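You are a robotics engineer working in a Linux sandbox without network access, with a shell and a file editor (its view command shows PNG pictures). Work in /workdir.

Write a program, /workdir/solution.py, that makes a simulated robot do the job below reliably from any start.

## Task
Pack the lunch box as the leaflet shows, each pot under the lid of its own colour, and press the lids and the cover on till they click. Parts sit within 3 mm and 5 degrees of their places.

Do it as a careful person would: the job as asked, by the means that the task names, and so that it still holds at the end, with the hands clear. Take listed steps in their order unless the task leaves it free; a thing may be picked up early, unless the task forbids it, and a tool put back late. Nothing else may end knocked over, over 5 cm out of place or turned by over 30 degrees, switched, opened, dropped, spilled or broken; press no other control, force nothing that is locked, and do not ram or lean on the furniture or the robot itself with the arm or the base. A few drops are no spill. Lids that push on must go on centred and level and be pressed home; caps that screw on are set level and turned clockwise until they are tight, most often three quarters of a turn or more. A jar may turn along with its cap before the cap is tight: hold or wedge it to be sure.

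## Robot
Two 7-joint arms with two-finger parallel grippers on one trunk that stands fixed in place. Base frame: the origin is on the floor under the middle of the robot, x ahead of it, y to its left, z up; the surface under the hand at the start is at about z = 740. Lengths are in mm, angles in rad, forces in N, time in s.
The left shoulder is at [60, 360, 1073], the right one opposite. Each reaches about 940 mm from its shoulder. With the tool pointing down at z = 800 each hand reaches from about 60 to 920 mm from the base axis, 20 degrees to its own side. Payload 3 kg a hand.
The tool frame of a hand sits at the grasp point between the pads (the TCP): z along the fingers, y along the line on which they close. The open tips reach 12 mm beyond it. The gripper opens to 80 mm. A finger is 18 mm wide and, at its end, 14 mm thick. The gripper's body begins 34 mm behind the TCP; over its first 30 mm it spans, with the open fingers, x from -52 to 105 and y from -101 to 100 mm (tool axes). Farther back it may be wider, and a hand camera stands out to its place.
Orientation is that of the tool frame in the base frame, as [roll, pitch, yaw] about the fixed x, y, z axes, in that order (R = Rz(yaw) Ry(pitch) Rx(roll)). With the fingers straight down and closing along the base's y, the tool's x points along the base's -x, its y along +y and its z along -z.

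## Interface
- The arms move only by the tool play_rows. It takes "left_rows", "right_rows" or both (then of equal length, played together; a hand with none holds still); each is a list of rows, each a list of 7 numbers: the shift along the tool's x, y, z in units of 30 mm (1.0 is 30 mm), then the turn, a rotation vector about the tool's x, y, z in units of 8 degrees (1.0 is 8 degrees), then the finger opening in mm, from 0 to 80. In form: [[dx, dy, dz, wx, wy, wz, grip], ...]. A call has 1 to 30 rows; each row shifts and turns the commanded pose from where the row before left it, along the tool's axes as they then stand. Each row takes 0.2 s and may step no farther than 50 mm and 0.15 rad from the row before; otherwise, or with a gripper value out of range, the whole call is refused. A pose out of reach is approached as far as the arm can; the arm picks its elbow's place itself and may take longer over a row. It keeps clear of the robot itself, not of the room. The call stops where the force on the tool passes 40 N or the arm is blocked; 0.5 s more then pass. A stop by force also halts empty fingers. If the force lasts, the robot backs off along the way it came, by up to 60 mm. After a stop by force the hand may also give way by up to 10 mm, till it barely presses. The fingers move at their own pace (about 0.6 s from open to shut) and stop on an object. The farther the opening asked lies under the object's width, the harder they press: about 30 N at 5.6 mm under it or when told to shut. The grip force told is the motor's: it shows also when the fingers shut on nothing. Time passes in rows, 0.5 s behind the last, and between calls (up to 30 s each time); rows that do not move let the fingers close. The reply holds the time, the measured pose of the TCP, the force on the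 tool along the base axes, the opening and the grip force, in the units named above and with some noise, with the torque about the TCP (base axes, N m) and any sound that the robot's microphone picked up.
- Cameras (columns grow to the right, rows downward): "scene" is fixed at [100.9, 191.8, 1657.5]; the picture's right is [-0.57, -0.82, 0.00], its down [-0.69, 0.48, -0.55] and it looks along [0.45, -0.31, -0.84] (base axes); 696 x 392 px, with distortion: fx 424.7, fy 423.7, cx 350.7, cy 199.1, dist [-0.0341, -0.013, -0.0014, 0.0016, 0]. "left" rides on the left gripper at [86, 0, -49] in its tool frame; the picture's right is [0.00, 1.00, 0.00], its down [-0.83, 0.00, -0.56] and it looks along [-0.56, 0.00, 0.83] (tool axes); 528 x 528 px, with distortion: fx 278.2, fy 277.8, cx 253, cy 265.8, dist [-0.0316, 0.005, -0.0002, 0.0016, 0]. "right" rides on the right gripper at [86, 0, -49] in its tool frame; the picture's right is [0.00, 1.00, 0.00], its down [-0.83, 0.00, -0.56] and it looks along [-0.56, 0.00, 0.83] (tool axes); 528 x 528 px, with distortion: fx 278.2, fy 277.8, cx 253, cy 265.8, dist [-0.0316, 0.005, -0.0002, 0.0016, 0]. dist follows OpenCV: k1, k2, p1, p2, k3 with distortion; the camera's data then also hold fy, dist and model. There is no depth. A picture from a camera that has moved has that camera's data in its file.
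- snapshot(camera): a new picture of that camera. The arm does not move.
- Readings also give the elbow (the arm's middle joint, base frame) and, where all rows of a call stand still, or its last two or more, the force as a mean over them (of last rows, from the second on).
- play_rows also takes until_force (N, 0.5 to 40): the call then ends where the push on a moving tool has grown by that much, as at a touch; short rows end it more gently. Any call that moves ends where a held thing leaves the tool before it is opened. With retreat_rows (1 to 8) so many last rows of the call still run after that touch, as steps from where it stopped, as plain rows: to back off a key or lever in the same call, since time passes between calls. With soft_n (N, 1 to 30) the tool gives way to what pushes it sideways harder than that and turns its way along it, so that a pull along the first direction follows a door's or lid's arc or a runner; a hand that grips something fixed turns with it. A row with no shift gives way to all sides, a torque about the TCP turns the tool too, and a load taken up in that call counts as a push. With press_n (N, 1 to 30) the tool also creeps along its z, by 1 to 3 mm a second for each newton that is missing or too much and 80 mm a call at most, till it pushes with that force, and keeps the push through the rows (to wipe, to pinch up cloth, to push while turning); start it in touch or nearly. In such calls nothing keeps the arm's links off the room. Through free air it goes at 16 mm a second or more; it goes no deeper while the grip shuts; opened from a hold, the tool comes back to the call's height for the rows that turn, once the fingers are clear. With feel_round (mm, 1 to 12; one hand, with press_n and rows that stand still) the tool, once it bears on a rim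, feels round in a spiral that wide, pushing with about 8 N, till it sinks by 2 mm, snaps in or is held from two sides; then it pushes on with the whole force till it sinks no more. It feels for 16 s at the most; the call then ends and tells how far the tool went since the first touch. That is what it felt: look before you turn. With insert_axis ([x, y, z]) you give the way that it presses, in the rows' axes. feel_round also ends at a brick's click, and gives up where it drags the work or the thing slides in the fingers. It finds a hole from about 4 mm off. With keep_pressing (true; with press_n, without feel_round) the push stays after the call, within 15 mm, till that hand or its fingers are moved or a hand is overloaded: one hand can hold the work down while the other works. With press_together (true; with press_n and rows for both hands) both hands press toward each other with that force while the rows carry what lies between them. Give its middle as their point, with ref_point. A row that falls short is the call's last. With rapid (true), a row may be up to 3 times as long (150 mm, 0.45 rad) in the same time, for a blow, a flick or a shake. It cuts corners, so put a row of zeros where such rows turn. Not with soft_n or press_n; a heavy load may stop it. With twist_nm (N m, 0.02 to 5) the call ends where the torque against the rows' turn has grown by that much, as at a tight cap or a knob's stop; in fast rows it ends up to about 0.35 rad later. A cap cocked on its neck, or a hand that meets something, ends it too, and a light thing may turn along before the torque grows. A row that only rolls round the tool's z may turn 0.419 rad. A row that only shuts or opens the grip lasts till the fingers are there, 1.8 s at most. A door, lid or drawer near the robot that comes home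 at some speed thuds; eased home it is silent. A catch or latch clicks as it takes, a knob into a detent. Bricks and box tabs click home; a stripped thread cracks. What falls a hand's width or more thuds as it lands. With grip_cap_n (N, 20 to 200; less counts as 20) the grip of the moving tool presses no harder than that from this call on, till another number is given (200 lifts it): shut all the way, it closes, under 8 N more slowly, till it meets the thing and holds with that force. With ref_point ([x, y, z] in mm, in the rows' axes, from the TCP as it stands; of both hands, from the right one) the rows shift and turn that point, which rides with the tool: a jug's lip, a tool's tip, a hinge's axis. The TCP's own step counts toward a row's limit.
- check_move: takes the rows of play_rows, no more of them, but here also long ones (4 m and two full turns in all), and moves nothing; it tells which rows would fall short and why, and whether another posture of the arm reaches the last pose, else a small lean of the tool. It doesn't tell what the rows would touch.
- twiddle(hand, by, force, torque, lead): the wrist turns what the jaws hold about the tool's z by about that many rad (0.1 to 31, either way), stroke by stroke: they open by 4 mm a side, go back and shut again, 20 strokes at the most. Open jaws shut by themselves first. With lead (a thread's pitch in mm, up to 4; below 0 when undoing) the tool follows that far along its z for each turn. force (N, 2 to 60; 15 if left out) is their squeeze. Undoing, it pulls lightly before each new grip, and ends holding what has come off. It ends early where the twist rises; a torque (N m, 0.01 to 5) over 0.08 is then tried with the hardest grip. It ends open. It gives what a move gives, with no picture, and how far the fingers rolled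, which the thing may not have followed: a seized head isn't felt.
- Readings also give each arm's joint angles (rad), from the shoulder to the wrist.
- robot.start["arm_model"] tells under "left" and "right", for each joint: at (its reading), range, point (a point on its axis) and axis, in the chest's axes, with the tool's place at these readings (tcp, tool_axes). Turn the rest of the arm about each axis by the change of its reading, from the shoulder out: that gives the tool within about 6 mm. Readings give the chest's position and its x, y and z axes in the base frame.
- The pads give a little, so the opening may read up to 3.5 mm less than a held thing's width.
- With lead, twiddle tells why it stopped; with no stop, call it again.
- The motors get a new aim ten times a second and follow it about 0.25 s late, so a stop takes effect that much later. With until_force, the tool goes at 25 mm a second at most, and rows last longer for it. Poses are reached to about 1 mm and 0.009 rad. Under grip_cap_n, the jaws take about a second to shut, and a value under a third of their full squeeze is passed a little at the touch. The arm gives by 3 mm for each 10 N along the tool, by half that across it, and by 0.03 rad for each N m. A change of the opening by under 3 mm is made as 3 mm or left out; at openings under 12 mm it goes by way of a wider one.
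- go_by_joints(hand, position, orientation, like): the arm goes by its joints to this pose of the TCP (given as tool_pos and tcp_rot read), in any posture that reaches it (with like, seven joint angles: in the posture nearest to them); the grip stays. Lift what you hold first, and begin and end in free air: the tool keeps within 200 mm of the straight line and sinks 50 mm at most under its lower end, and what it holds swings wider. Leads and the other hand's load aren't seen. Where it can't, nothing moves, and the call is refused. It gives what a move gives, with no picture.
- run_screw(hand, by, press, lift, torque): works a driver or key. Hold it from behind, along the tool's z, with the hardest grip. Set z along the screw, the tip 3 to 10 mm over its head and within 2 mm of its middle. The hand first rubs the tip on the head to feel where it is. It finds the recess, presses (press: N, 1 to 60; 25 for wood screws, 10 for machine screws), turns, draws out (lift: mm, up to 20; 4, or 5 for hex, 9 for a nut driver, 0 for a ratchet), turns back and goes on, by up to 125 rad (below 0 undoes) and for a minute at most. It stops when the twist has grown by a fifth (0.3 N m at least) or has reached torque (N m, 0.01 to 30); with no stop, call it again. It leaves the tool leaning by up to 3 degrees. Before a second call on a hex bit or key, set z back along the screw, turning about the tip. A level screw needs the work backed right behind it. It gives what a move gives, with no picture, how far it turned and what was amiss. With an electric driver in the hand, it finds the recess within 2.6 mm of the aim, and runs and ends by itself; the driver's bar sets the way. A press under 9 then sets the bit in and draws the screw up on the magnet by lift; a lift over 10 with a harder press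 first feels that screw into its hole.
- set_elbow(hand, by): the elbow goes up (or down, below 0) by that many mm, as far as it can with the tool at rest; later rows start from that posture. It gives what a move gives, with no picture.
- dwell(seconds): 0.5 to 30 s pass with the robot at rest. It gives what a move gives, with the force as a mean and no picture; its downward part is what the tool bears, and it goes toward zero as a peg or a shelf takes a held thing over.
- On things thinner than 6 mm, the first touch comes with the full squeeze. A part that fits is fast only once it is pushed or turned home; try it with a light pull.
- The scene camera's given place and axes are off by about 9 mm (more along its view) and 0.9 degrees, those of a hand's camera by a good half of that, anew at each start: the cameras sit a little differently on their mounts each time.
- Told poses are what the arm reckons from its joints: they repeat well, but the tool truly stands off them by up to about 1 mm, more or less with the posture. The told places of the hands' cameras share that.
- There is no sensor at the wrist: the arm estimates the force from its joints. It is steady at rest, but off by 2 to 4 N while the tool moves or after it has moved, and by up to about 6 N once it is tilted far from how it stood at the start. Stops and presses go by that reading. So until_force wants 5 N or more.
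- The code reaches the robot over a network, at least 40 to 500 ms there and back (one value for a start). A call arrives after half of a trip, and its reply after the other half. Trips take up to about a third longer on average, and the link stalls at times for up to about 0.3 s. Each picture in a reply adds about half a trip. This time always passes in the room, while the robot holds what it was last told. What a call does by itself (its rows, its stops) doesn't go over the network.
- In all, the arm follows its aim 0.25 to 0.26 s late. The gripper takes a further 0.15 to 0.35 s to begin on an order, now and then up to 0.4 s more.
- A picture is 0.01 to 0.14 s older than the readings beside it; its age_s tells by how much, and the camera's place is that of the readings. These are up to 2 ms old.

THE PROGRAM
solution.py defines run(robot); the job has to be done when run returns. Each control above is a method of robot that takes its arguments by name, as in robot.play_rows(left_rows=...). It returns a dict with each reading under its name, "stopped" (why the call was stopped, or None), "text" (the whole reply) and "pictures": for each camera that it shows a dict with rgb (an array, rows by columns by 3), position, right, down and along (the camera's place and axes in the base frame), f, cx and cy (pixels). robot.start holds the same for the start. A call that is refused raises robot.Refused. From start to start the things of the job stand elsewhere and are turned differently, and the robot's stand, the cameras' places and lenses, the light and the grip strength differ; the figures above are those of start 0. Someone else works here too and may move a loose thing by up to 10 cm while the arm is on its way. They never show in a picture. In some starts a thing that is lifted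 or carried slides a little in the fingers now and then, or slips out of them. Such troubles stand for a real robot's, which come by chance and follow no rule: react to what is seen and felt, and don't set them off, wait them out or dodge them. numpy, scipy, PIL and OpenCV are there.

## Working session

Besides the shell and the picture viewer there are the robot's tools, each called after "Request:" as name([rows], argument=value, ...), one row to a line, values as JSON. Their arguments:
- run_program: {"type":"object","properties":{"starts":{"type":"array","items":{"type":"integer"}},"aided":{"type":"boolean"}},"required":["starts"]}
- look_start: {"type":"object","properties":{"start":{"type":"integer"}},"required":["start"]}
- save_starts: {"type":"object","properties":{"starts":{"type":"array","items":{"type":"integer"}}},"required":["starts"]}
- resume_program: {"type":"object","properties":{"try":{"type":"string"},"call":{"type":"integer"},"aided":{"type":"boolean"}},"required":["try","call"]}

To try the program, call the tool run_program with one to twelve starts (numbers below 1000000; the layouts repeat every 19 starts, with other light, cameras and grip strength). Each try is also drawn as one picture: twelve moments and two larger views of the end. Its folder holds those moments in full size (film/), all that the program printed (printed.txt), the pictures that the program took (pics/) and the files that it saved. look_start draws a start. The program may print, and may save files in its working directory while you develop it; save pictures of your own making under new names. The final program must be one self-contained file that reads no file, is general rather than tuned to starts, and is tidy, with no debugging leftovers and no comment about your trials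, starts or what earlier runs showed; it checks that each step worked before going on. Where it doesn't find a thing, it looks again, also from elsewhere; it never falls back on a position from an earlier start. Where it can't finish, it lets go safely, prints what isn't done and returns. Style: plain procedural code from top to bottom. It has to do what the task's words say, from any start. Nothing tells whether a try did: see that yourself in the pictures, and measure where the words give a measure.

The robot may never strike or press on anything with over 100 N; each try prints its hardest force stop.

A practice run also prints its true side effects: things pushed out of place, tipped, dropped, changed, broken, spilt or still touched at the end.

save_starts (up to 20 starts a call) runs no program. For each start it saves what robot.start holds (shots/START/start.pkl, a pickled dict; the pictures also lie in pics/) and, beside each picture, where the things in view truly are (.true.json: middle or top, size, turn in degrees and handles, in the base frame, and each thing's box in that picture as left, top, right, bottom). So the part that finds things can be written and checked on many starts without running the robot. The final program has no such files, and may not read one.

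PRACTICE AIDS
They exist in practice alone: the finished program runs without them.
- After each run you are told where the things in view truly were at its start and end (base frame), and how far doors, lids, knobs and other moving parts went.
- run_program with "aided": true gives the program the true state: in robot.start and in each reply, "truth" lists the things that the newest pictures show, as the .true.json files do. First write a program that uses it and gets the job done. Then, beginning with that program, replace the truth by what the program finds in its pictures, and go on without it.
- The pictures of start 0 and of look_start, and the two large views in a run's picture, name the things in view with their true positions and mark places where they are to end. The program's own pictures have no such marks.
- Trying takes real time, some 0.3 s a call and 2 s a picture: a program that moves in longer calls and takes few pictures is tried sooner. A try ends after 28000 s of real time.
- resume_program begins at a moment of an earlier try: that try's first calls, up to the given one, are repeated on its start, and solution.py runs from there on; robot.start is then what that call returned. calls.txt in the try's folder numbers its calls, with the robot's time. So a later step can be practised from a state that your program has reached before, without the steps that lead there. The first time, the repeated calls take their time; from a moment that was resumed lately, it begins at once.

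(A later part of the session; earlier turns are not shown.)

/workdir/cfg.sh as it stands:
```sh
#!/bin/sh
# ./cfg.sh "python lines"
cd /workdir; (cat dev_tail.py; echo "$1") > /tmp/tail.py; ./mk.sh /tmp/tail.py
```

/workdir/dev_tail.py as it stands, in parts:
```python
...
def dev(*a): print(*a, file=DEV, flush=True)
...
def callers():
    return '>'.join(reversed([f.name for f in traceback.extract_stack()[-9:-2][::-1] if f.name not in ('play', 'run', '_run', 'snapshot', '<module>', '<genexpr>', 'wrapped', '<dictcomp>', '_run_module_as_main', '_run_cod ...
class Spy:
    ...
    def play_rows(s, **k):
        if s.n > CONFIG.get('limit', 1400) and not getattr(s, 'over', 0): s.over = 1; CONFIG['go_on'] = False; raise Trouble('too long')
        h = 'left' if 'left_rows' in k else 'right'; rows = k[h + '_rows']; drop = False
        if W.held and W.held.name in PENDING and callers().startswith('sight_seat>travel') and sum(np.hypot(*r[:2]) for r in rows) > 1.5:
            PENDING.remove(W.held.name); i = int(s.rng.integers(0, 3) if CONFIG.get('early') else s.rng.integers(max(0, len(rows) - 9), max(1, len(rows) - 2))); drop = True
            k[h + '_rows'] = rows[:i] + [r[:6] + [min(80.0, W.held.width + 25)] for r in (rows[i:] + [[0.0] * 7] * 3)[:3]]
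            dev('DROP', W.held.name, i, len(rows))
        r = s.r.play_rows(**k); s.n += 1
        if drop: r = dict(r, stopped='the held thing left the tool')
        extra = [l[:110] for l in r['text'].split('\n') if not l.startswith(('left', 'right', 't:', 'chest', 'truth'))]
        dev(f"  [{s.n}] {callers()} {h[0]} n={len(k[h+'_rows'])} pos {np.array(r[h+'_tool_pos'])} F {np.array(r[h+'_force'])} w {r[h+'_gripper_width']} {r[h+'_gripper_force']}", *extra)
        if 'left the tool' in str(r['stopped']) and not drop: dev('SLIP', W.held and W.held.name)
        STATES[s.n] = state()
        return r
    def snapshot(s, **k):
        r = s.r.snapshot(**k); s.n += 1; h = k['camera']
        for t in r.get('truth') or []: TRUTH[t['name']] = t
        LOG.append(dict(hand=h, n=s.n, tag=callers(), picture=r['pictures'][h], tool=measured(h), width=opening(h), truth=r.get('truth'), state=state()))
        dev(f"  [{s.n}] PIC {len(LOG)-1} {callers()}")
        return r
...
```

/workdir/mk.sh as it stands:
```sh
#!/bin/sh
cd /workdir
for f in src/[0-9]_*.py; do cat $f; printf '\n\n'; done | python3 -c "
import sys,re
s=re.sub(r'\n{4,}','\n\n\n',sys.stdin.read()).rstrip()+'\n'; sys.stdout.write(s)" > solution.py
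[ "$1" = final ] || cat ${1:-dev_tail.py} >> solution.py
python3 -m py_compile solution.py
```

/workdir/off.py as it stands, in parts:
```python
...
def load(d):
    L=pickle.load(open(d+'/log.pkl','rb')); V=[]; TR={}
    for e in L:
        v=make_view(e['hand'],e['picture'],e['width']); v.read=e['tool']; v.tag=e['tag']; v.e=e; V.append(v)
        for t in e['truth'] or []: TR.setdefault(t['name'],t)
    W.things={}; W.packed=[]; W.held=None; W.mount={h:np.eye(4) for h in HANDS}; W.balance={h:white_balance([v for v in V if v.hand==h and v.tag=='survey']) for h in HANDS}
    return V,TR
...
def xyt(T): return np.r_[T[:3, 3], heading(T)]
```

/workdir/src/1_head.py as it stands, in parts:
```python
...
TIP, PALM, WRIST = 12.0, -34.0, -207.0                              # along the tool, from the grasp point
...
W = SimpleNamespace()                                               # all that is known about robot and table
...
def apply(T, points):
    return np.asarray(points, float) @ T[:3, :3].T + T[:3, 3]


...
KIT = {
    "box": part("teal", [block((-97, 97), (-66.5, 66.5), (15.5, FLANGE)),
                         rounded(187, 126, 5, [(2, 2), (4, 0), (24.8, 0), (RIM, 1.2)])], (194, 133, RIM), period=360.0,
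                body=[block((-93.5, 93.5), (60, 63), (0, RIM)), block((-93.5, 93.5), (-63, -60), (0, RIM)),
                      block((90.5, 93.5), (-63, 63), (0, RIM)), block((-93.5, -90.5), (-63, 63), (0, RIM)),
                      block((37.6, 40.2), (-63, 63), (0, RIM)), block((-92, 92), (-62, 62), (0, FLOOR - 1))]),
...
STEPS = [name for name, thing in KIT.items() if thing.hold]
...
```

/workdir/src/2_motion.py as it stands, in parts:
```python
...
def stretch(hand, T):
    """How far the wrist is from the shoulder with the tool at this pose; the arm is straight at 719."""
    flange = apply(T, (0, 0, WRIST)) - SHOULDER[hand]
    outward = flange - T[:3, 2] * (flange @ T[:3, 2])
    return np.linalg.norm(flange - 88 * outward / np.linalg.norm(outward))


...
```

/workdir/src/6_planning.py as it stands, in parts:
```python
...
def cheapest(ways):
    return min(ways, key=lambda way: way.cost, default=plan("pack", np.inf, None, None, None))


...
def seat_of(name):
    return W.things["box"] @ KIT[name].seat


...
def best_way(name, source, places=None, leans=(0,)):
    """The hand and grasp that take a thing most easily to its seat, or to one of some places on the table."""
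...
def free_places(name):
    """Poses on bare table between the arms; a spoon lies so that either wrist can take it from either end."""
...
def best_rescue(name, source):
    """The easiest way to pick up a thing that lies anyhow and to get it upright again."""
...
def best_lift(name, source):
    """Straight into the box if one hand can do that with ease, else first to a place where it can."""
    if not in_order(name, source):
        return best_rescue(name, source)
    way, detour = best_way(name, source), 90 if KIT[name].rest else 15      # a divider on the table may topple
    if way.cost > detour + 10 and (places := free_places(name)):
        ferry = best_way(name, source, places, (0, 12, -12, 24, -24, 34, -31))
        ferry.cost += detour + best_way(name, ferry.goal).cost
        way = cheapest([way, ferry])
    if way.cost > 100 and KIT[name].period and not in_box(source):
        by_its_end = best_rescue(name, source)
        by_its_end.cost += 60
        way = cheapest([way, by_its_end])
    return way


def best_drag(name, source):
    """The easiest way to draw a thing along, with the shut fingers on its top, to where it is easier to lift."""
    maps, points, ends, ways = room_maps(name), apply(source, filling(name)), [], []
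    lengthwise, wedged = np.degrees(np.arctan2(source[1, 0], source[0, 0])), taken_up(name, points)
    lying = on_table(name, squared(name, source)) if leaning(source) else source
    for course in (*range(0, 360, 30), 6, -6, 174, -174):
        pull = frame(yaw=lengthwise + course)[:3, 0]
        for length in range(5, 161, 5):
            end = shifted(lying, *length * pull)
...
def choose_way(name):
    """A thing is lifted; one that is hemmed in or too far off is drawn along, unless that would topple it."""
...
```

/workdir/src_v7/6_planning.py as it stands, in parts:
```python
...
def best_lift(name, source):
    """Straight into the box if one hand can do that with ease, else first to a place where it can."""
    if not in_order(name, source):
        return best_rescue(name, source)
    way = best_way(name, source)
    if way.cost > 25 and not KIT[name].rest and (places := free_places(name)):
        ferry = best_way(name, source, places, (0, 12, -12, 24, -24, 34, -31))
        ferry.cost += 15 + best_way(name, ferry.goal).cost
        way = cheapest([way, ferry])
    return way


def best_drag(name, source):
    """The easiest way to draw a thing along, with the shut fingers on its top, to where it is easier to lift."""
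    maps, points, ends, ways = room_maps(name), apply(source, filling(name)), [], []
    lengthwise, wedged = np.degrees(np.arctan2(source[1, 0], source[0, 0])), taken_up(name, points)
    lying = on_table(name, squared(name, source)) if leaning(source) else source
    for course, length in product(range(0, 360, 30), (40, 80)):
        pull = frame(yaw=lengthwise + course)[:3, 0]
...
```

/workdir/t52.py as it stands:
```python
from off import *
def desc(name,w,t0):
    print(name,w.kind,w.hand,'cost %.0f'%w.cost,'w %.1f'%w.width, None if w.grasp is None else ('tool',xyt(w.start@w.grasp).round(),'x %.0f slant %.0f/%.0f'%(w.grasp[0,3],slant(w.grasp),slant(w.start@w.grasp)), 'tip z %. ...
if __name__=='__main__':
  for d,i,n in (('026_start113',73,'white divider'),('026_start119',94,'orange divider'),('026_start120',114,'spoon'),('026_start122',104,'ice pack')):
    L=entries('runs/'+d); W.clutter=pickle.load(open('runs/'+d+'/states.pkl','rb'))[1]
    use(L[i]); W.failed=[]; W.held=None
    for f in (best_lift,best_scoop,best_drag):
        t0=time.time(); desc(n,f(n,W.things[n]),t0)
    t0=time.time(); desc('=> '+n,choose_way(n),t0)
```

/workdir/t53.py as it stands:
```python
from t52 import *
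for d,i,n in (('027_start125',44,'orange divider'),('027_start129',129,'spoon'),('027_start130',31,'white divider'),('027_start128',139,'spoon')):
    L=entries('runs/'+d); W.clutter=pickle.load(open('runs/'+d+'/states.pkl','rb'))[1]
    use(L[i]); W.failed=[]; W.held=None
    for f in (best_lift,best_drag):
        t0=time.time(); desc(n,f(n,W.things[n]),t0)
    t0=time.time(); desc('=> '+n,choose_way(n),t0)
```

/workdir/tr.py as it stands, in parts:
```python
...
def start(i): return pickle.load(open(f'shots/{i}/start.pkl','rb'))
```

```bash
cd /workdir && python3 - <<'EOF'
def sub(f,a,b):
    s=open(f).read(); assert s.count(a)==1,(f,a,s.count(a)); open(f,'w').write(s.replace(a,b))
f='src/6_planning.py'
s=open(f).read()
a=s.index("    way, detour = best_way(name, source), 90"); b=s.index("def best_drag")
s=s[:a]+'''    way = best_way(name, source)
    if way.cost > 25 and (places := free_places(name)):
        ferry = best_way(name, source, places, (0, 12, -12, 24, -24, 34, -31))
        later = best_way(name, ferry.goal).cost
        ferry.cost += later + (90 if KIT[name].rest else 15)         # a divider on the table may topple
        way = cheapest([way, ferry])
        if way.cost > later + 100 and KIT[name].period:
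            by_its_end = best_rescue(name, source)
            by_its_end.cost += later + 60
            way = cheapest([way, by_its_end])
    return way


'''+s[b:]
open(f,'w').write(s)
f='dev_tail.py'
sub(f,'''        extra = [l[:110] for l in r['text'].split('\\n') if not l.startswith(('left', 'right', 't:', 'chest', 'truth'))]
''','''        extra = [l[:130] for l in r['text'].split('\\n') if not l.startswith(('left_', 'right_', 't:', 'chest', 'truth')) and 'allow a turn' not in l]
''')
sub(f,'''    def snapshot(s, **k):''','''    def set_elbow(s, **k):
        h = k['hand']; before = W.reply[h + '_elbow']; r = s.r.set_elbow(**k); s.n += 1
        dev(f"  [{s.n}] ELBOW {callers()} {h} {before} -> {r[h + '_elbow']} {r[h + '_joint angles']} {r['stopped']}")
        return r
    def snapshot(s, **k):''')
EOF
python3 t53.py | grep '=>'; python3 lint.py; cat lint.py | head -30; ls shots | wc -l; ls runs | grep 025
```

```text
=> orange divider drag right cost 250 w 0.0 ('tool', array([ 684., -190.,  756.,   60.]), 'x -8 slant 90/0', 'tip z 4.0')  [-79.84  -5.09] 0.5s
=> spoon drag right cost 104 w 0.0 ('tool', array([ 640., -337.,  764.,   75.]), 'x -8 slant 0/0', 'tip z 12.0')  [-79.8   5.6] 3.8s
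=> white divider pack right cost 77 w 4.0 ('tool', array([ 739., -331.,  777.,    0.]), 'x 52 slant 0/0', 'tip z 25.0')   0.3s
=> spoon scoop right cost 203 w 15.8 ('tool', array([ 522., -368.,  754.,   85.]), 'x -38 slant 66/0', 'tip z 2.1')   0.1s
unused ['run']
long []
import ast,sys,glob,builtins
src=''.join(open(f).read() for f in sorted(glob.glob('src/[0-9]_*.py'))); tree=ast.parse(src)
top={}
for n in tree.body:
    if isinstance(n,(ast.FunctionDef,ast.ClassDef)): top[n.name]=n
    elif isinstance(n,ast.Assign):
        for t in n.targets:
            for m in ast.walk(t):
                if isinstance(m,ast.Name) and isinstance(m.ctx,ast.Store): top[m.id]=n
    elif isinstance(n,(ast.Import,ast.ImportFrom)):
        for a in n.names: top[a.asname or a.name]=n
used={m.id for m in ast.walk(tree) if isinstance(m,ast.Name) and isinstance(m.ctx,ast.Load)}
print('unused',[k for k in top if k not in used])
for n in tree.body:
    if isinstance(n,ast.FunctionDef):
        loc={m.id for m in ast.walk(n) if isinstance(m,ast.Name) and isinstance(m.ctx,ast.Store)}|{m.arg for m in ast.walk(n) if isinstance(m,ast.arg)}
        ld={m.id for m in ast.walk(n) if isinstance(m,ast.Name) and isinstance(m.ctx,ast.Load)}
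        sh=[k for k in loc if k in top or hasattr(builtins,k) and k!='_']; un=[k for k in loc if k not in ld and k!='_']
        und=[k for k in ld if k not in loc and k not in top and not hasattr(builtins,k) and k not in {m.name for m in ast.walk(n) if isinstance(m,(ast.FunctionDef,ast.ExceptHandler))}]
        if sh or un or und: print(n.name,'shadows',sh,'unused',un,'undefined',und)
print('long',[i for i,l in enumerate(src.split('\n')) if len(l)>120])
19
025_start100
025_start101
025_start102
025_start103
025_start104
025_start105
025_start106
025_start107
025_start108
025_start109
025_start110
025_start111
```

```bash
cd /workdir && cat > t54.py <<'EOF'
from t52 import *
seen=set()
for d in sorted(glob.glob('runs/02[3-7]_start*'),reverse=True):
    k=int(d.split('start')[1])%19
    if k in seen: continue
    try: L=pickle.load(open(d+'/log.pkl','rb'))
    except Exception: continue
    seen.add(k); W.clutter=pickle.load(open(d+'/states.pkl','rb'))[1]
    e=[e for e in L if 'approach' in e['tag']][0]; vars(W).update(e['state']); W.failed=[]; W.held=None; out=[]
    for n in STEPS:
        if n not in W.things: out.append(n+'?'); continue
        w=choose_way(n); out.append('%s%s%.0f'%(w.hand[0],'' if w.kind=='pack' else w.kind.upper(),w.cost)); W.things[n]=seat_of(n); W.packed.append(n)
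    print(k,d,' '.join(out),flush=True)
EOF
python3 t54.py
```

```text
17 runs/027_start131 r7 r1 r0 r0 r0 r0 r0 r2 r0 r2 r7 r2 r1
16 runs/027_start130 r7 r1 r0 r0 r0 r0 r3 r1 r0 lFERRY32 r7 rDRAG25 r1
15 runs/027_start129 r7 r1 r0 r0 l6 r0 r0 r15 r2 r0 r67 r2 r1
14 runs/027_start128 r7 r1 l1 r1 r0 l3 l4 rFERRY49 lFERRY44 r2 rFERRY94 r1 r3
13 runs/027_start127 r7 r1 lFERRY31 r0 r1 r0 l4 rFERRY30 r0 r0 r0 r6 r1
12 runs/027_start126 r7 r1 r0 r0 r0 r0 lFERRY58 r4 l2 l3 r67 r1 r1
11 runs/027_start125 r6 r1 r0 r0 r0 r0 l4 l3 r3 r0 rFERRY34 r6 r1
10 runs/027_start124 r7 r1 r0 r0 r0 r2 r0 lFERRY20 r0 lFERRY44 r9 r2 r1
9 runs/026_start123 r7 r1 r0 r0 r2 lFERRY50 l3 l2 r0 r0 r1 r3 r1
8 runs/026_start122 r7 r0 r1 r0 r0 l1 r0 r9 r1 l4 r20 r9 r1
7 runs/026_start121 r7 r1 r1 r0 r4 r0 lFERRY17 lFERRY32 lFERRY44 r0 r0 r1 r1
6 runs/026_start120 r6 r1 l1 r0 r0 r0 l1 r3 r1 l24 r1 rFERRY41 r1
5 runs/026_start119 r6 r7 l1 r1 rFERRY30 r0 l1 l7 r0 lFERRY52 r67 r1 r0
4 runs/026_start118 r7 r1 r0 l4 r0 r0 l1 lFERRY43 l1 r0 r67 rFERRY19 r1
3 runs/026_start117 r7 r0 r0 r0 r0 l2 l4 l2 r0 lDRAG115 r0 r18 r1
2 runs/026_start116 r7 r1 r1 r0 r0 r1 lFERRY32 l7 l1 r4 r1 r2 r1
1 runs/026_start115 r7 r0 r0 r2 r2 r2 r0 lFERRY16 r2 lFERRY161 r6 r1 r1
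0 runs/026_start114 r7 r1 r0 r4 r1 r0 r0 r0 r0 lFERRY32 r1 r7 r1
18 runs/026_start113 r7 r1 r0 r0 l5 r0 r2 r2 lFERRY199 r0 r1 r2 r1
```

```bash
cd /workdir && python3 t54.py > /tmp/new.txt; mv src src_new; cp -r src_v7 src; python3 t54.py > /tmp/old.txt; rm -r src; mv src_new src; diff /tmp/old.txt /tmp/new.txt; for d in runs/0*_start{16,35,54,73,92,111}; do [ -f $d/dev.txt ] && echo $d && grep -E '^TAKE spoon' $d/dev.txt; done;  for d in runs/0*_start{3,22,41,60,79,98,117}; do [ -f $d/dev.txt ] && echo $d && grep -E '^TAKE blue lid' $d/dev.txt; done
```

```text
2c2
< 16 runs/027_start130 r7 r1 r0 r0 r0 r0 r3 r1 r0 lFERRY32 r7 rDRAG24 r1
---
> 16 runs/027_start130 r7 r1 r0 r0 r0 r0 r3 r1 r0 lFERRY32 r7 rDRAG25 r1
15c15
< 3 runs/026_start117 r7 r0 r0 r0 r0 l2 l4 l2 r0 lDRAG154 r0 r18 r1
---
> 3 runs/026_start117 r7 r0 r0 r0 r0 l2 l4 l2 r0 lDRAG115 r0 r18 r1
runs/022_start54
TAKE spoon right drag cost 24 slant 0/0 w 0 [ 394. -575.  740.   20.] 
TAKE spoon right pack cost 1 slant 0/0 w 12 [ 400. -537.  740.   20.] 
runs/025_start111
TAKE spoon right drag cost 26 slant 0/0 w 0 [ 395. -576.  740.   20.] 
TAKE spoon right pack cost 1 slant 0/0 w 12 [ 410. -498.  740.   20.] 
runs/018_start3
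TAKE blue lid left cost 151.9 slant 36 [ 897.96  177.03  740.   -176.53] [462.  14. 740. 180.]
TAKE blue lid left cost 151.9 slant 36 [ 898.84  177.52  740.   -176.53] [462.  14. 740. 180.]
TAKE blue lid left cost 151.9 slant 36 [ 898.78  177.66  740.   -176.53] [462.  14. 740. 180.]
TAKE blue lid left cost 151.9 slant 36 [ 898.83  177.56  740.   -176.53] [462.  14. 740. 180.]
TAKE blue lid left cost 151.9 slant 36 [ 898.88  177.7   740.   -176.53] [462.  14. 740. 180.]
TAKE blue lid left cost 151.9 slant 36 [ 898.89  177.88  740.   -176.53] [462.  14. 740. 180.]
TAKE blue lid left cost 151.8 slant 36 [ 896.81  178.21  740.   -176.53] [462.  14. 740. 180.]
runs/019_start3
runs/020_start22
runs/022_start22
TAKE blue lid left ferry cost 95 slant 31/31 w 56 [900. 177. 740. -30.] 
TAKE blue lid left drag cost 170 slant 28/28 w 0 [900. 178. 740. -30.] 
TAKE blue lid left pack cost 5 slant 0/0 w 56 [819. 177. 740. -30.] 
runs/024_start22
TAKE blue lid left ferry cost 122 slant 31/31 w 56 [900. 178. 740. -29.] 
TAKE blue lid left drag cost 165 slant 28/28 w 0 [900. 178. 740. -29.] 
TAKE blue lid left pack cost 6 slant 0/0 w 56 [820. 179. 740.  76.] 
runs/021_start41
runs/022_start60
TAKE blue lid left drag cost 159 slant 28/28 w 0 [898. 178. 740.  38.] 
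TAKE blue lid left pack cost 6 slant 0/0 w 56 [819. 168. 740.  83.] 
runs/026_start117
TAKE blue lid left drag cost 154 slant 28/28 w 0 [901. 177. 740. 121.] 
TAKE blue lid left pack cost 5 slant 0/0 w 56 [820. 178. 740. -29.] 
```

```bash
cd /workdir && cat > t55.py <<'EOF'
from t52 import *
for d,name in (('runs/026_start117','blue lid'),('runs/027_start130','spoon')):
    L=pickle.load(open(d+'/log.pkl','rb')); W.clutter=pickle.load(open(d+'/states.pkl','rb'))[1]
    e=[e for e in L if 'approach' in e['tag']][0]; vars(W).update(e['state']); W.failed=[]; W.held=None
    for n in STEPS[:STEPS.index(name)]: W.things[n]=seat_of(n); W.packed.append(n)
    t0=time.time(); w=choose_way(name); desc(name,w,t0); print(xyt(w.start), apply(w.start@w.grasp,[(0,0,TIP),(0,14,TIP),(0,-14,TIP)])-w.start[:3,3], stretch(w.hand,w.start@w.grasp))
EOF
python3 t55.py; mv src src_new; cp -r src_v7 src; python3 t55.py; rm -r src; mv src_new src
```

```text
blue lid drag left cost 115 w 0.0 ('tool', array([ 900.,  172.,  769., -105.]), 'x -5 slant 28/28', 'tip z 18.6')  [-34.18 -20.78] 6.6s
[900.78 177.44 740.   121.3 ] [[  5.1   -7.35  18.57]
 [ 17.04 -10.55  25.15]
 [ -6.84  -4.16  12.  ]] 705.4336799598804
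spoon drag right cost 25 w 0.0 ('tool', array([ 396., -568.,  764.,  -60.]), 'x 4 slant 0/0', 'tip z 12.0')  [ 6.9 39.4] 2.6s
[ 394.68 -575.68  740.     20.07] [[  1.78   8.03  12.  ]
 [ 13.9   15.03  12.  ]
 [-10.35   1.03  12.  ]] 323.8571409531578
blue lid drag left cost 154 w 0.0 ('tool', array([899., 176., 769.,  75.]), 'x -1 slant 28/28', 'tip z 18.6')  [-79.98  -1.81] 4.7s
[900.78 177.44 740.   121.3 ] [[ 3.94 -3.38 18.57]
 [-8.   -0.18 12.  ]
 [15.88 -6.58 25.15]] 703.5031696344327
spoon drag right cost 24 w 0.0 ('tool', array([ 396., -568.,  764.,  -60.]), 'x 4 slant 0/0', 'tip z 12.0')  [ 6.9 39.4] 2.1s
[ 394.68 -575.68  740.     20.07] [[  1.78   8.03  12.  ]
 [ 13.9   15.03  12.  ]
 [-10.35   1.03  12.  ]] 323.8571409531578
```

```bash
cd /workdir && ./cfg.sh "CONFIG.update(go_on=True, limit=1900, leans=lambda rng: ['white divider','orange divider','ice pack','spoon',str(rng.choice(STEPS[6:10]))])"
```

```text
(no output)
```

Request:
run_program(starts=[132,133,134,135,136,137,138,139], aided=true)

```text
start 132: the program ran to its end; ended at 1371 s after 776 calls; force stops 0; side effects: none; picture: runs/032_start132/film.png
truly, at the start (base frame, mm): lunch box middle [661.0, -173.0, 753.0], turned -84.0 degrees; white divider middle [552.0, -366.0, 760.0], turned -96.0 degrees; orange divider middle [594.0, -371.0, 760.0], turned -96.0 degrees; red pot middle [615.0, -21.0, 761.0], turned 148.0 degrees; yellow pot middle [450.0, 48.0, 761.0], turned 17.0 degrees; green pot middle [798.0, 91.0, 761.0], turned 173.0 degrees; blue pot middle [465.0, -73.0, 761.0], turned 38.0 degrees; ice pack middle [480.0, -206.0, 757.0], turned 14.0 degrees; picnic spoon middle [446.0, -446.0, 746.0], turned 82.0 degrees; red lid middle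 [719.0, 5.0, 746.0], turned 12.0 degrees; yellow lid middle [790.0, -230.0, 746.0], turned -69.0 degrees; green lid middle [899.0, 140.0, 746.0], turned 58.0 degrees; blue lid middle [544.0, 160.0, 746.0], turned -47.0 degrees; lunch box cover middle [740.0, -409.0, 768.0], turned -104.0 degrees; dome nut middle [642.0, 235.0, 751.0], turned -90.0 degrees; grinding cone middle [580.0, 235.0, 753.0], turned -90.0 degrees
truly, at the end (base frame, mm): lunch box middle [661.0, -173.0, 753.0], turned -84.0 degrees; white divider middle [658.0, -146.0, 760.0], turned -84.0 degrees; orange divider middle [658.0, -146.0, 760.0], turned -174.0 degrees; yellow pot middle [692.0, -176.0, 765.0], turned -25.0 degrees; blue pot middle [630.0, -182.0, 765.0], turned 15.0 degrees; ice pack middle [668.0, -237.0, 761.0], turned 96.0 degrees; picnic spoon middle [667.0, -238.0, 779.0], turned -85.0 degrees; red lid middle [685.0, -110.0, 783.0], turned -118.0 degrees; yellow lid middle [692.0, -176.0, 783.0], turned -43.0 degrees; green lid middle [624.0, -117.0, 783.0], turned 139.0 degrees; blue lid middle [630.0, -182.0, 783.0], turned -96.0 degrees; lunch box cover middle [661.0, -173.0, 787.0], turned -84.0 degrees; napkin middle [473.0, -699.0, 759.0], its own corners [[562.0, -659.0, 741.0], [558.0, -757.0, 744.0], [455.0, -792.0, 741.0], [416.0, -588.0, 743.0]], 25% lying open; thumb nut middle [580.0, 360.0, 746.0], turned -90.0 degrees; slotted block middle [572.0, -368.0, 746.0], turned -96.0 degrees; bearing bush middle [637.0, 360.0, 749.0], turned -90.0 degrees

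start 133: the program ran to its end; ended at 1920 s after 1046 calls; force stops 0; side effects: none; picture: runs/032_start133/film.png
truly, at the start (base frame, mm): lunch box middle [697.0, -232.0, 753.0], turned 141.0 degrees; white divider middle [535.0, -443.0, 760.0], turned -88.0 degrees; orange divider middle [577.0, -441.0, 760.0], turned -88.0 degrees; red pot middle [384.0, -26.0, 761.0], turned 131.0 degrees; yellow pot middle [732.0, 50.0, 761.0], turned -23.0 degrees; green pot middle [359.0, -182.0, 761.0], turned 39.0 degrees; blue pot middle [525.0, -192.0, 761.0], turned 1.0 degrees; ice pack middle [426.0, -282.0, 757.0], turned 63.0 degrees; picnic spoon middle [589.0, -551.0, 746.0], turned -93.0 degrees; red lid middle [553.0, 69.0, 746.0], turned -36.0 degrees; yellow lid middle [526.0, -83.0, 746.0], turned -23.0 degrees; green lid middle [672.0, -72.0, 746.0], turned -96.0 degrees; blue lid middle [818.0, 42.0, 746.0], turned -61.0 degrees; lunch box cover middle [730.0, -470.0, 768.0], turned -89.0 degrees; slotted block middle [556.0, -442.0, 746.0], turned -88.0 degrees; pillar middle [659.0, 300.0, 781.0], turned -90.0 degrees
truly, at the end (base frame, mm): lunch box middle [677.0, -216.0, 753.0], turned 130.0 degrees; white divider middle [694.0, -236.0, 760.0], turned -50.0 degrees; orange divider middle [693.0, -237.0, 760.0], turned -140.0 degrees; red pot middle [690.0, -282.0, 765.0], turned 122.0 degrees; yellow pot middle [648.0, -232.0, 765.0], turned -18.0 degrees; blue pot middle [696.0, -191.0, 765.0], turned 20.0 degrees; ice pack middle [633.0, -167.0, 761.0], turned 130.0 degrees; picnic spoon middle [634.0, -166.0, 779.0], turned 130.0 degrees; red lid middle [690.0, -282.0, 783.0], turned -35.0 degrees; yellow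 lid middle [648.0, -232.0, 783.0], turned 3.0 degrees; green lid middle [739.0, -242.0, 783.0], turned -84.0 degrees; blue lid middle [696.0, -191.0, 783.0], turned -113.0 degrees; lunch box cover middle [677.0, -216.0, 787.0], turned -50.0 degrees; napkin middle [423.0, -749.0, 759.0], its own corners [[512.0, -709.0, 741.0], [508.0, -807.0, 744.0], [405.0, -842.0, 741.0], [366.0, -638.0, 743.0]], 25% lying open; slotted block middle [556.0, -442.0, 746.0], turned -88.0 degrees; mill case middle [690.0, 435.0, 825.0], turned -90.0 degrees

start 134: the program ran to its end; ended at 1516 s after 827 calls; force stops 0; side effects: none; picture: runs/032_start134/film.png
truly, at the start (base frame, mm): lunch box middle [691.0, -109.0, 753.0], turned 164.0 degrees; white divider middle [477.0, -349.0, 760.0], turned -101.0 degrees; orange divider middle [518.0, -357.0, 760.0], turned -101.0 degrees; red pot middle [391.0, -181.0, 761.0], turned 17.0 degrees; yellow pot middle [693.0, 48.0, 761.0], turned 165.0 degrees; green pot middle [494.0, -135.0, 761.0], turned -71.0 degrees; blue pot middle [581.0, 192.0, 761.0], turned -176.0 degrees; ice pack middle [623.0, -339.0, 757.0], turned -3.0 degrees; picnic spoon middle [579.0, -492.0, 746.0], turned -1.0 degrees; red lid middle [351.0, 174.0, 746.0], turned -11.0 degrees; yellow lid middle [735.0, 160.0, 746.0], turned -123.0 degrees; green lid middle [364.0, -96.0, 746.0], turned -96.0 degrees; blue lid middle [895.0, 144.0, 746.0], turned 101.0 degrees; lunch box cover middle [746.0, -317.0, 768.0], turned -93.0 degrees; slotted block middle [497.0, -353.0, 746.0], turned -101.0 degrees; grinding cone middle [530.0, 285.0, 753.0], turned -90.0 degrees
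truly, at the end (base frame, mm): lunch box middle [693.0, -109.0, 753.0], turned 165.0 degrees; white divider middle [719.0, -116.0, 760.0], turned 165.0 degrees; orange divider middle [718.0, -115.0, 760.0], turned 75.0 degrees; red pot middle [742.0, -154.0, 765.0], turned -28.0 degrees; yellow pot middle [678.0, -137.0, 765.0], turned 123.0 degrees; blue pot middle [696.0, -77.0, 765.0], turned 125.0 degrees; ice pack middle [629.0, -90.0, 761.0], turned -16.0 degrees; picnic spoon middle [630.0, -91.0, 779.0], turned 165.0 degrees; red lid middle [742.0, -154.0, 783.0], turned -81.0 degrees; yellow lid middle [678.0, -137.0, 783.0], turned 164.0 degrees; green lid middle [757.0, -95.0, 783.0], turned -86.0 degrees; blue lid middle [696.0, -77.0, 783.0], turned -2.0 degrees; lunch box cover middle [693.0, -109.0, 787.0], turned 165.0 degrees; napkin middle [423.0, -649.0, 759.0], its own corners [[512.0, -609.0, 741.0], [508.0, -707.0, 744.0], [405.0, -742.0, 741.0], [366.0, -538.0, 743.0]], 25% lying open; thumb nut middle [530.0, 352.0, 746.0], turned -90.0 degrees; slotted block middle [497.0, -353.0, 746.0], turned -101.0 degrees

start 135: the program ran to its end; ended at 3375 s after 1924 calls; force stops 0; side effects: none; picture: runs/032_start135/film.png
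truly, at the start (base frame, mm): lunch box middle [680.0, -80.0, 753.0], turned -90.0 degrees; white divider middle [556.0, -273.0, 760.0], turned -89.0 degrees; orange divider middle [598.0, -273.0, 760.0], turned -89.0 degrees; red pot middle [452.0, 95.0, 761.0], turned -22.0 degrees; yellow pot middle [568.0, -5.0, 761.0], turned -11.0 degrees; green pot middle [552.0, 89.0, 761.0], turned -124.0 degrees; blue pot middle [554.0, 179.0, 761.0], turned -62.0 degrees; ice pack middle [457.0, -171.0, 757.0], turned 121.0 degrees; picnic spoon middle [445.0, -341.0, 746.0], turned 174.0 degrees; red lid middle [803.0, 47.0, 746.0], turned 130.0 degrees; yellow lid middle [805.0, 210.0, 746.0], turned -119.0 degrees; green lid middle [710.0, 133.0, 746.0], turned -37.0 degrees; blue lid middle [808.0, -131.0, 746.0], turned -113.0 degrees; lunch box cover middle [741.0, -359.0, 768.0], turned -63.0 degrees; grinding cone middle [580.0, 335.0, 753.0], turned -90.0 degrees; slotted block middle [577.0, -273.0, 746.0], turned -89.0 degrees
truly, at the end (base frame, mm): lunch box middle [683.0, -79.0, 753.0], turned -90.0 degrees; white divider middle [624.0, -324.0, 742.0], turned 90.0 degrees; orange divider middle [703.0, -55.0, 759.0], turned 4.0 degrees; red pot middle [713.0, -14.0, 765.0], turned -66.0 degrees; yellow pot middle [486.0, -33.0, 761.0], turned 85.0 degrees; green pot middle [552.0, 89.0, 761.0], turned -124.0 degrees; blue pot middle [554.0, 179.0, 761.0], turned -62.0 degrees; ice pack middle [457.0, -171.0, 757.0], turned 121.0 degrees; picnic spoon middle [445.0, -341.0, 746.0], turned 174.0 degrees; red lid middle [803.0, 47.0, 746.0], turned 130.0 degrees; yellow lid middle [805.0, 210.0, 746.0], turned -119.0 degrees; green lid middle [710.0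, 133.0, 746.0], turned -37.0 degrees; blue lid middle [808.0, -131.0, 746.0], turned -113.0 degrees; lunch box cover middle [765.0, -386.0, 768.0], turned -54.0 degrees; napkin middle [473.0, -599.0, 759.0], its own corners [[562.0, -559.0, 741.0], [558.0, -657.0, 744.0], [455.0, -692.0, 741.0], [416.0, -488.0, 743.0]], 25% lying open; thumb nut middle [580.0, 460.0, 746.0], turned -90.0 degrees
Stopped: too long.  Not packed: white divider, yellow pot, green pot, blue pot, red lid, yellow lid, green lid, blue lid, ice pack, spoon, cover

start 136: the program ran to its end; ended at 2113 s after 978 calls; force stops 1, the hardest at 40 N; side effects: none; picture: runs/032_start136/film.png
truly, at the start (base frame, mm): lunch box middle [557.0, -141.0, 753.0], turned 164.0 degrees; white divider middle [460.0, -342.0, 760.0], turned -89.0 degrees; orange divider middle [502.0, -341.0, 760.0], turned -89.0 degrees; red pot middle [370.0, -95.0, 761.0], turned 22.0 degrees; yellow pot middle [470.0, 190.0, 761.0], turned 7.0 degrees; green pot middle [599.0, 32.0, 761.0], turned 62.0 degrees; blue pot middle [584.0, 190.0, 761.0], turned -27.0 degrees; ice pack middle [732.0, -133.0, 757.0], turned 177.0 degrees; picnic spoon middle [519.0, -474.0, 746.0], turned -115.0 degrees; red lid middle [754.0, 166.0, 746.0], turned -45.0 degrees; yellow lid middle [731.0, 72.0, 746.0], turned -167.0 degrees; green lid middle [449.0, 41.0, 746.0], turned -56.0 degrees; blue lid middle [899.0, 179.0, 746.0], turned 154.0 degrees; lunch box cover middle [741.0, -357.0, 768.0], turned -91.0 degrees; grinding cone middle [530.0, 285.0, 753.0], turned -90.0 degrees; dome nut middle [592.0, 285.0, 751.0], turned -90.0 degrees
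truly, at the end (base frame, mm): lunch box middle [557.0, -140.0, 753.0], turned 164.0 degrees; orange divider middle [583.0, -147.0, 760.0], turned 74.0 degrees; red pot middle [606.0, -185.0, 765.0], turned -39.0 degrees; red lid middle [606.0, -185.0, 783.0], turned -47.0 degrees; green lid middle [623.0, -126.0, 783.0], turned -111.0 degrees; blue lid middle [560.0, -107.0, 783.0], turned 173.0 degrees; lunch box cover middle [557.0, -140.0, 787.0], turned 164.0 degrees; napkin middle [423.0, -649.0, 759.0], its own corners [[512.0, -609.0, 741.0], [508.0, -707.0, 744.0], [405.0, -742.0, 741.0], [366.0, -538.0, 743.0]], 25% lying open; bearing bush middle [587.0, 410.0, 749.0], turned -90.0 degrees; slotted block middle [482.0, -343.0, 746.0], turned -89.0 degrees; mill case middle [690.0, 535.0, 825.0], turned -90.0 degrees; pillar middle [659.0, 400.0, 781.0], turned -90.0 degrees; copper spacer middle [587.0, 352.0, 744.0], turned -90.0 degrees; pillar middle [715.0, 400.0, 781.0], turned -90.0 degrees

start 137: the program ran to its end; ended at 1641 s after 904 calls; force stops 0; side effects: none; picture: runs/032_start137/film.png
truly, at the start (base frame, mm): lunch box middle [435.0, -89.0, 753.0], turned 14.0 degrees; white divider middle [474.0, -298.0, 760.0], turned -91.0 degrees; orange divider middle [516.0, -299.0, 760.0], turned -91.0 degrees; red pot middle [524.0, 180.0, 761.0], turned 84.0 degrees; yellow pot middle [758.0, 37.0, 761.0], turned 7.0 degrees; green pot middle [659.0, -7.0, 761.0], turned -21.0 degrees; blue pot middle [487.0, 68.0, 761.0], turned 103.0 degrees; ice pack middle [602.0, -314.0, 757.0], turned -4.0 degrees; picnic spoon middle [591.0, -113.0, 746.0], turned -174.0 degrees; red lid middle [614.0, 191.0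, 746.0], turned 34.0 degrees; yellow lid middle [777.0, 251.0, 746.0], turned 91.0 degrees; green lid middle [652.0, 94.0, 746.0], turned 36.0 degrees; blue lid middle [729.0, -134.0, 746.0], turned -106.0 degrees; lunch box cover middle [718.0, -321.0, 768.0], turned -89.0 degrees; grinding cone middle [530.0, 335.0, 753.0], turned -90.0 degrees; dome nut middle [592.0, 335.0, 751.0], turned -90.0 degrees
truly, at the end (base frame, mm): lunch box middle [435.0, -89.0, 753.0], turned 14.0 degrees; white divider middle [409.0, -95.0, 760.0], turned -166.0 degrees; orange divider middle [410.0, -96.0, 760.0], turned -76.0 degrees; red pot middle [370.0, -73.0, 765.0], turned 54.0 degrees; yellow pot middle [434.0, -58.0, 765.0], turned -69.0 degrees; green pot middle [385.0, -133.0, 765.0], turned -32.0 degrees; blue pot middle [449.0, -118.0, 765.0], turned 76.0 degrees; picnic spoon middle [498.0, -74.0, 779.0], turned 14.0 degrees; red lid middle [370.0, -73.0, 783.0], turned 130.0 degrees; yellow lid middle [434.0, -58.0, 783.0], turned -119.0 degrees; green lid middle [385.0, -133.0, 783.0], turned -11.0 degrees; lunch box cover middle [435.0, -89.0, 787.0], turned -166.0 degrees; napkin middle [423.0, -599.0, 759.0], its own corners [[512.0, -559.0, 741.0], [508.0, -657.0, 744.0], [405.0, -692.0, 741.0], [366.0, -488.0, 743.0]], 25% lying open; thumb nut middle [530.0, 460.0, 746.0], turned -90.0 degrees; thumb nut middle [530.0, 402.0, 746.0], turned -90.0 degrees; bearing bush middle [587.0, 460.0, 749.0], turned -90.0 degrees

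start 138: the program ran to its end; ended at 1867 s after 1321 calls; force stops 1, the hardest at 40 N; side effects: none; picture: runs/032_start138/film.png
truly, at the start (base frame, mm): lunch box middle [677.0, -13.0, 753.0], turned -92.0 degrees; white divider middle [549.0, -208.0, 760.0], turned -94.0 degrees; orange divider middle [591.0, -211.0, 760.0], turned -94.0 degrees; red pot middle [673.0, 191.0, 761.0], turned 31.0 degrees; yellow pot middle [513.0, -61.0, 761.0], turned -10.0 degrees; green pot middle [809.0, -81.0, 761.0], turned 43.0 degrees; blue pot middle [473.0, 174.0, 761.0], turned -61.0 degrees; ice pack middle [649.0, -241.0, 757.0], turned 0.0 degrees; picnic spoon middle [427.0, -203.0, 746.0], turned -79.0 degrees; red lid middle [575.0, 194.0, 746.0], turned -143.0 degrees; yellow lid middle [800.0, 100.0, 746.0], turned 66.0 degrees; green lid middle [500.0, 69.0, 746.0], turned -80.0 degrees; blue lid middle [876.0, 287.0, 746.0], turned -112.0 degrees; lunch box cover middle [769.0, -262.0, 768.0], turned -97.0 degrees; slotted block middle [570.0, -210.0, 746.0], turned -94.0 degrees; grinding cone middle [580.0, 385.0, 753.0], turned -90.0 degrees
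truly, at the end (base frame, mm): lunch box middle [677.0, -12.0, 753.0], turned -92.0 degrees; white divider middle [679.0, 17.0, 771.0], turned 88.0 degrees; orange divider middle [412.0, -324.0, 756.0], turned 60.0 degrees; red pot middle [673.0, 191.0, 761.0], turned 31.0 degrees; yellow pot middle [513.0, -61.0, 761.0], turned -10.0 degrees; green pot middle [809.0, -81.0, 761.0], turned 43.0 degrees; blue pot middle [473.0, 174.0, 761.0], turned -61.0 degrees; ice pack middle [649.0, -241.0, 757.0], turned 0.0 degrees; picnic spoon middle [427.0, -203.0, 746.0], turned -79.0 degrees; red lid middle [575.0, 194.0, 746.0], turned -143.0 degrees; yellow lid middle [817.0, 76.0, 746.0], turned 47.0 degrees; green lid middle [500.0, 69.0, 746.0], turned -80.0 degrees; blue lid middle [876.0, 287.0, 746.0], turned -112.0 degrees; lunch box cover middle [769.0, -262.0, 768.0], turned -97.0 degrees; napkin middle [473.0, -549.0, 759.0], its own corners [[562.0, -509.0, 741.0], [558.0, -607.0, 744.0], [455.0, -642.0, 741.0], [416.0, -438.0, 743.0]], 25% lying open; slotted block middle [570.0, -210.0, 746.0], turned -94.0 degrees

start 139: the program ran to its end; ended at 2097 s after 1213 calls; force stops 0; side effects: none; picture: runs/032_start139/film.png
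truly, at the start (base frame, mm): lunch box middle [630.0, -30.0, 753.0], turned -90.0 degrees; white divider middle [486.0, -237.0, 760.0], turned -94.0 degrees; orange divider middle [528.0, -240.0, 760.0], turned -94.0 degrees; red pot middle [713.0, 133.0, 761.0], turned 7.0 degrees; yellow pot middle [495.0, 181.0, 761.0], turned -84.0 degrees; green pot middle [442.0, -101.0, 761.0], turned -15.0 degrees; blue pot middle [508.0, 64.0, 761.0], turned -140.0 degrees; ice pack middle [327.0, -214.0, 757.0], turned -118.0 degrees; picnic spoon middle [457.0, -380.0, 746.0], turned -72.0 degrees; red lid middle [582.0, 227.0, 746.0], turned 7.0 degrees; yellow lid middle [761.0, -55.0, 746.0], turned -42.0 degrees; green lid middle [607.0, 129.0, 746.0], turned 22.0 degrees; blue lid middle [833.0, 289.0, 746.0], turned 175.0 degrees; lunch box cover middle [685.0, -261.0, 768.0], turned -78.0 degrees; crank grip middle [650.0, 333.0, 758.0], turned -90.0 degrees; slotted block middle [507.0, -239.0, 746.0], turned -94.0 degrees
truly, at the end (base frame, mm): lunch box middle [632.0, -28.0, 753.0], turned -90.0 degrees; white divider middle [632.0, -1.0, 760.0], turned 90.0 degrees; orange divider middle [632.0, -1.0, 760.0], turned 0.0 degrees; blue pot middle [600.0, -34.0, 765.0], turned -178.0 degrees; ice pack middle [632.0, -93.0, 761.0], turned 89.0 degrees; picnic spoon middle [633.0, -93.0, 779.0], turned -91.0 degrees; red lid middle [663.0, 32.0, 783.0], turned 29.0 degrees; yellow lid middle [663.0, -34.0, 783.0], turned 144.0 degrees; green lid middle [600.0, 31.0, 783.0], turned -22.0 degrees; blue lid middle [600.0, -34.0, 783.0], turned 153.0 degrees; lunch box cover middle [632.0, -28.0, 787.0], turned -90.0 degrees; napkin middle [423.0, -549.0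, 759.0], its own corners [[512.0, -509.0, 741.0], [508.0, -607.0, 744.0], [405.0, -642.0, 741.0], [366.0, -438.0, 743.0]], 25% lying open; thumb nut middle [530.0, 510.0, 746.0], turned -90.0 degrees; thumb nut middle [530.0, 452.0, 746.0], turned -90.0 degrees; bearing bush middle [587.0, 510.0, 749.0], turned -90.0 degrees; grinding cone middle [530.0, 385.0, 753.0], turned -90.0 degrees
```

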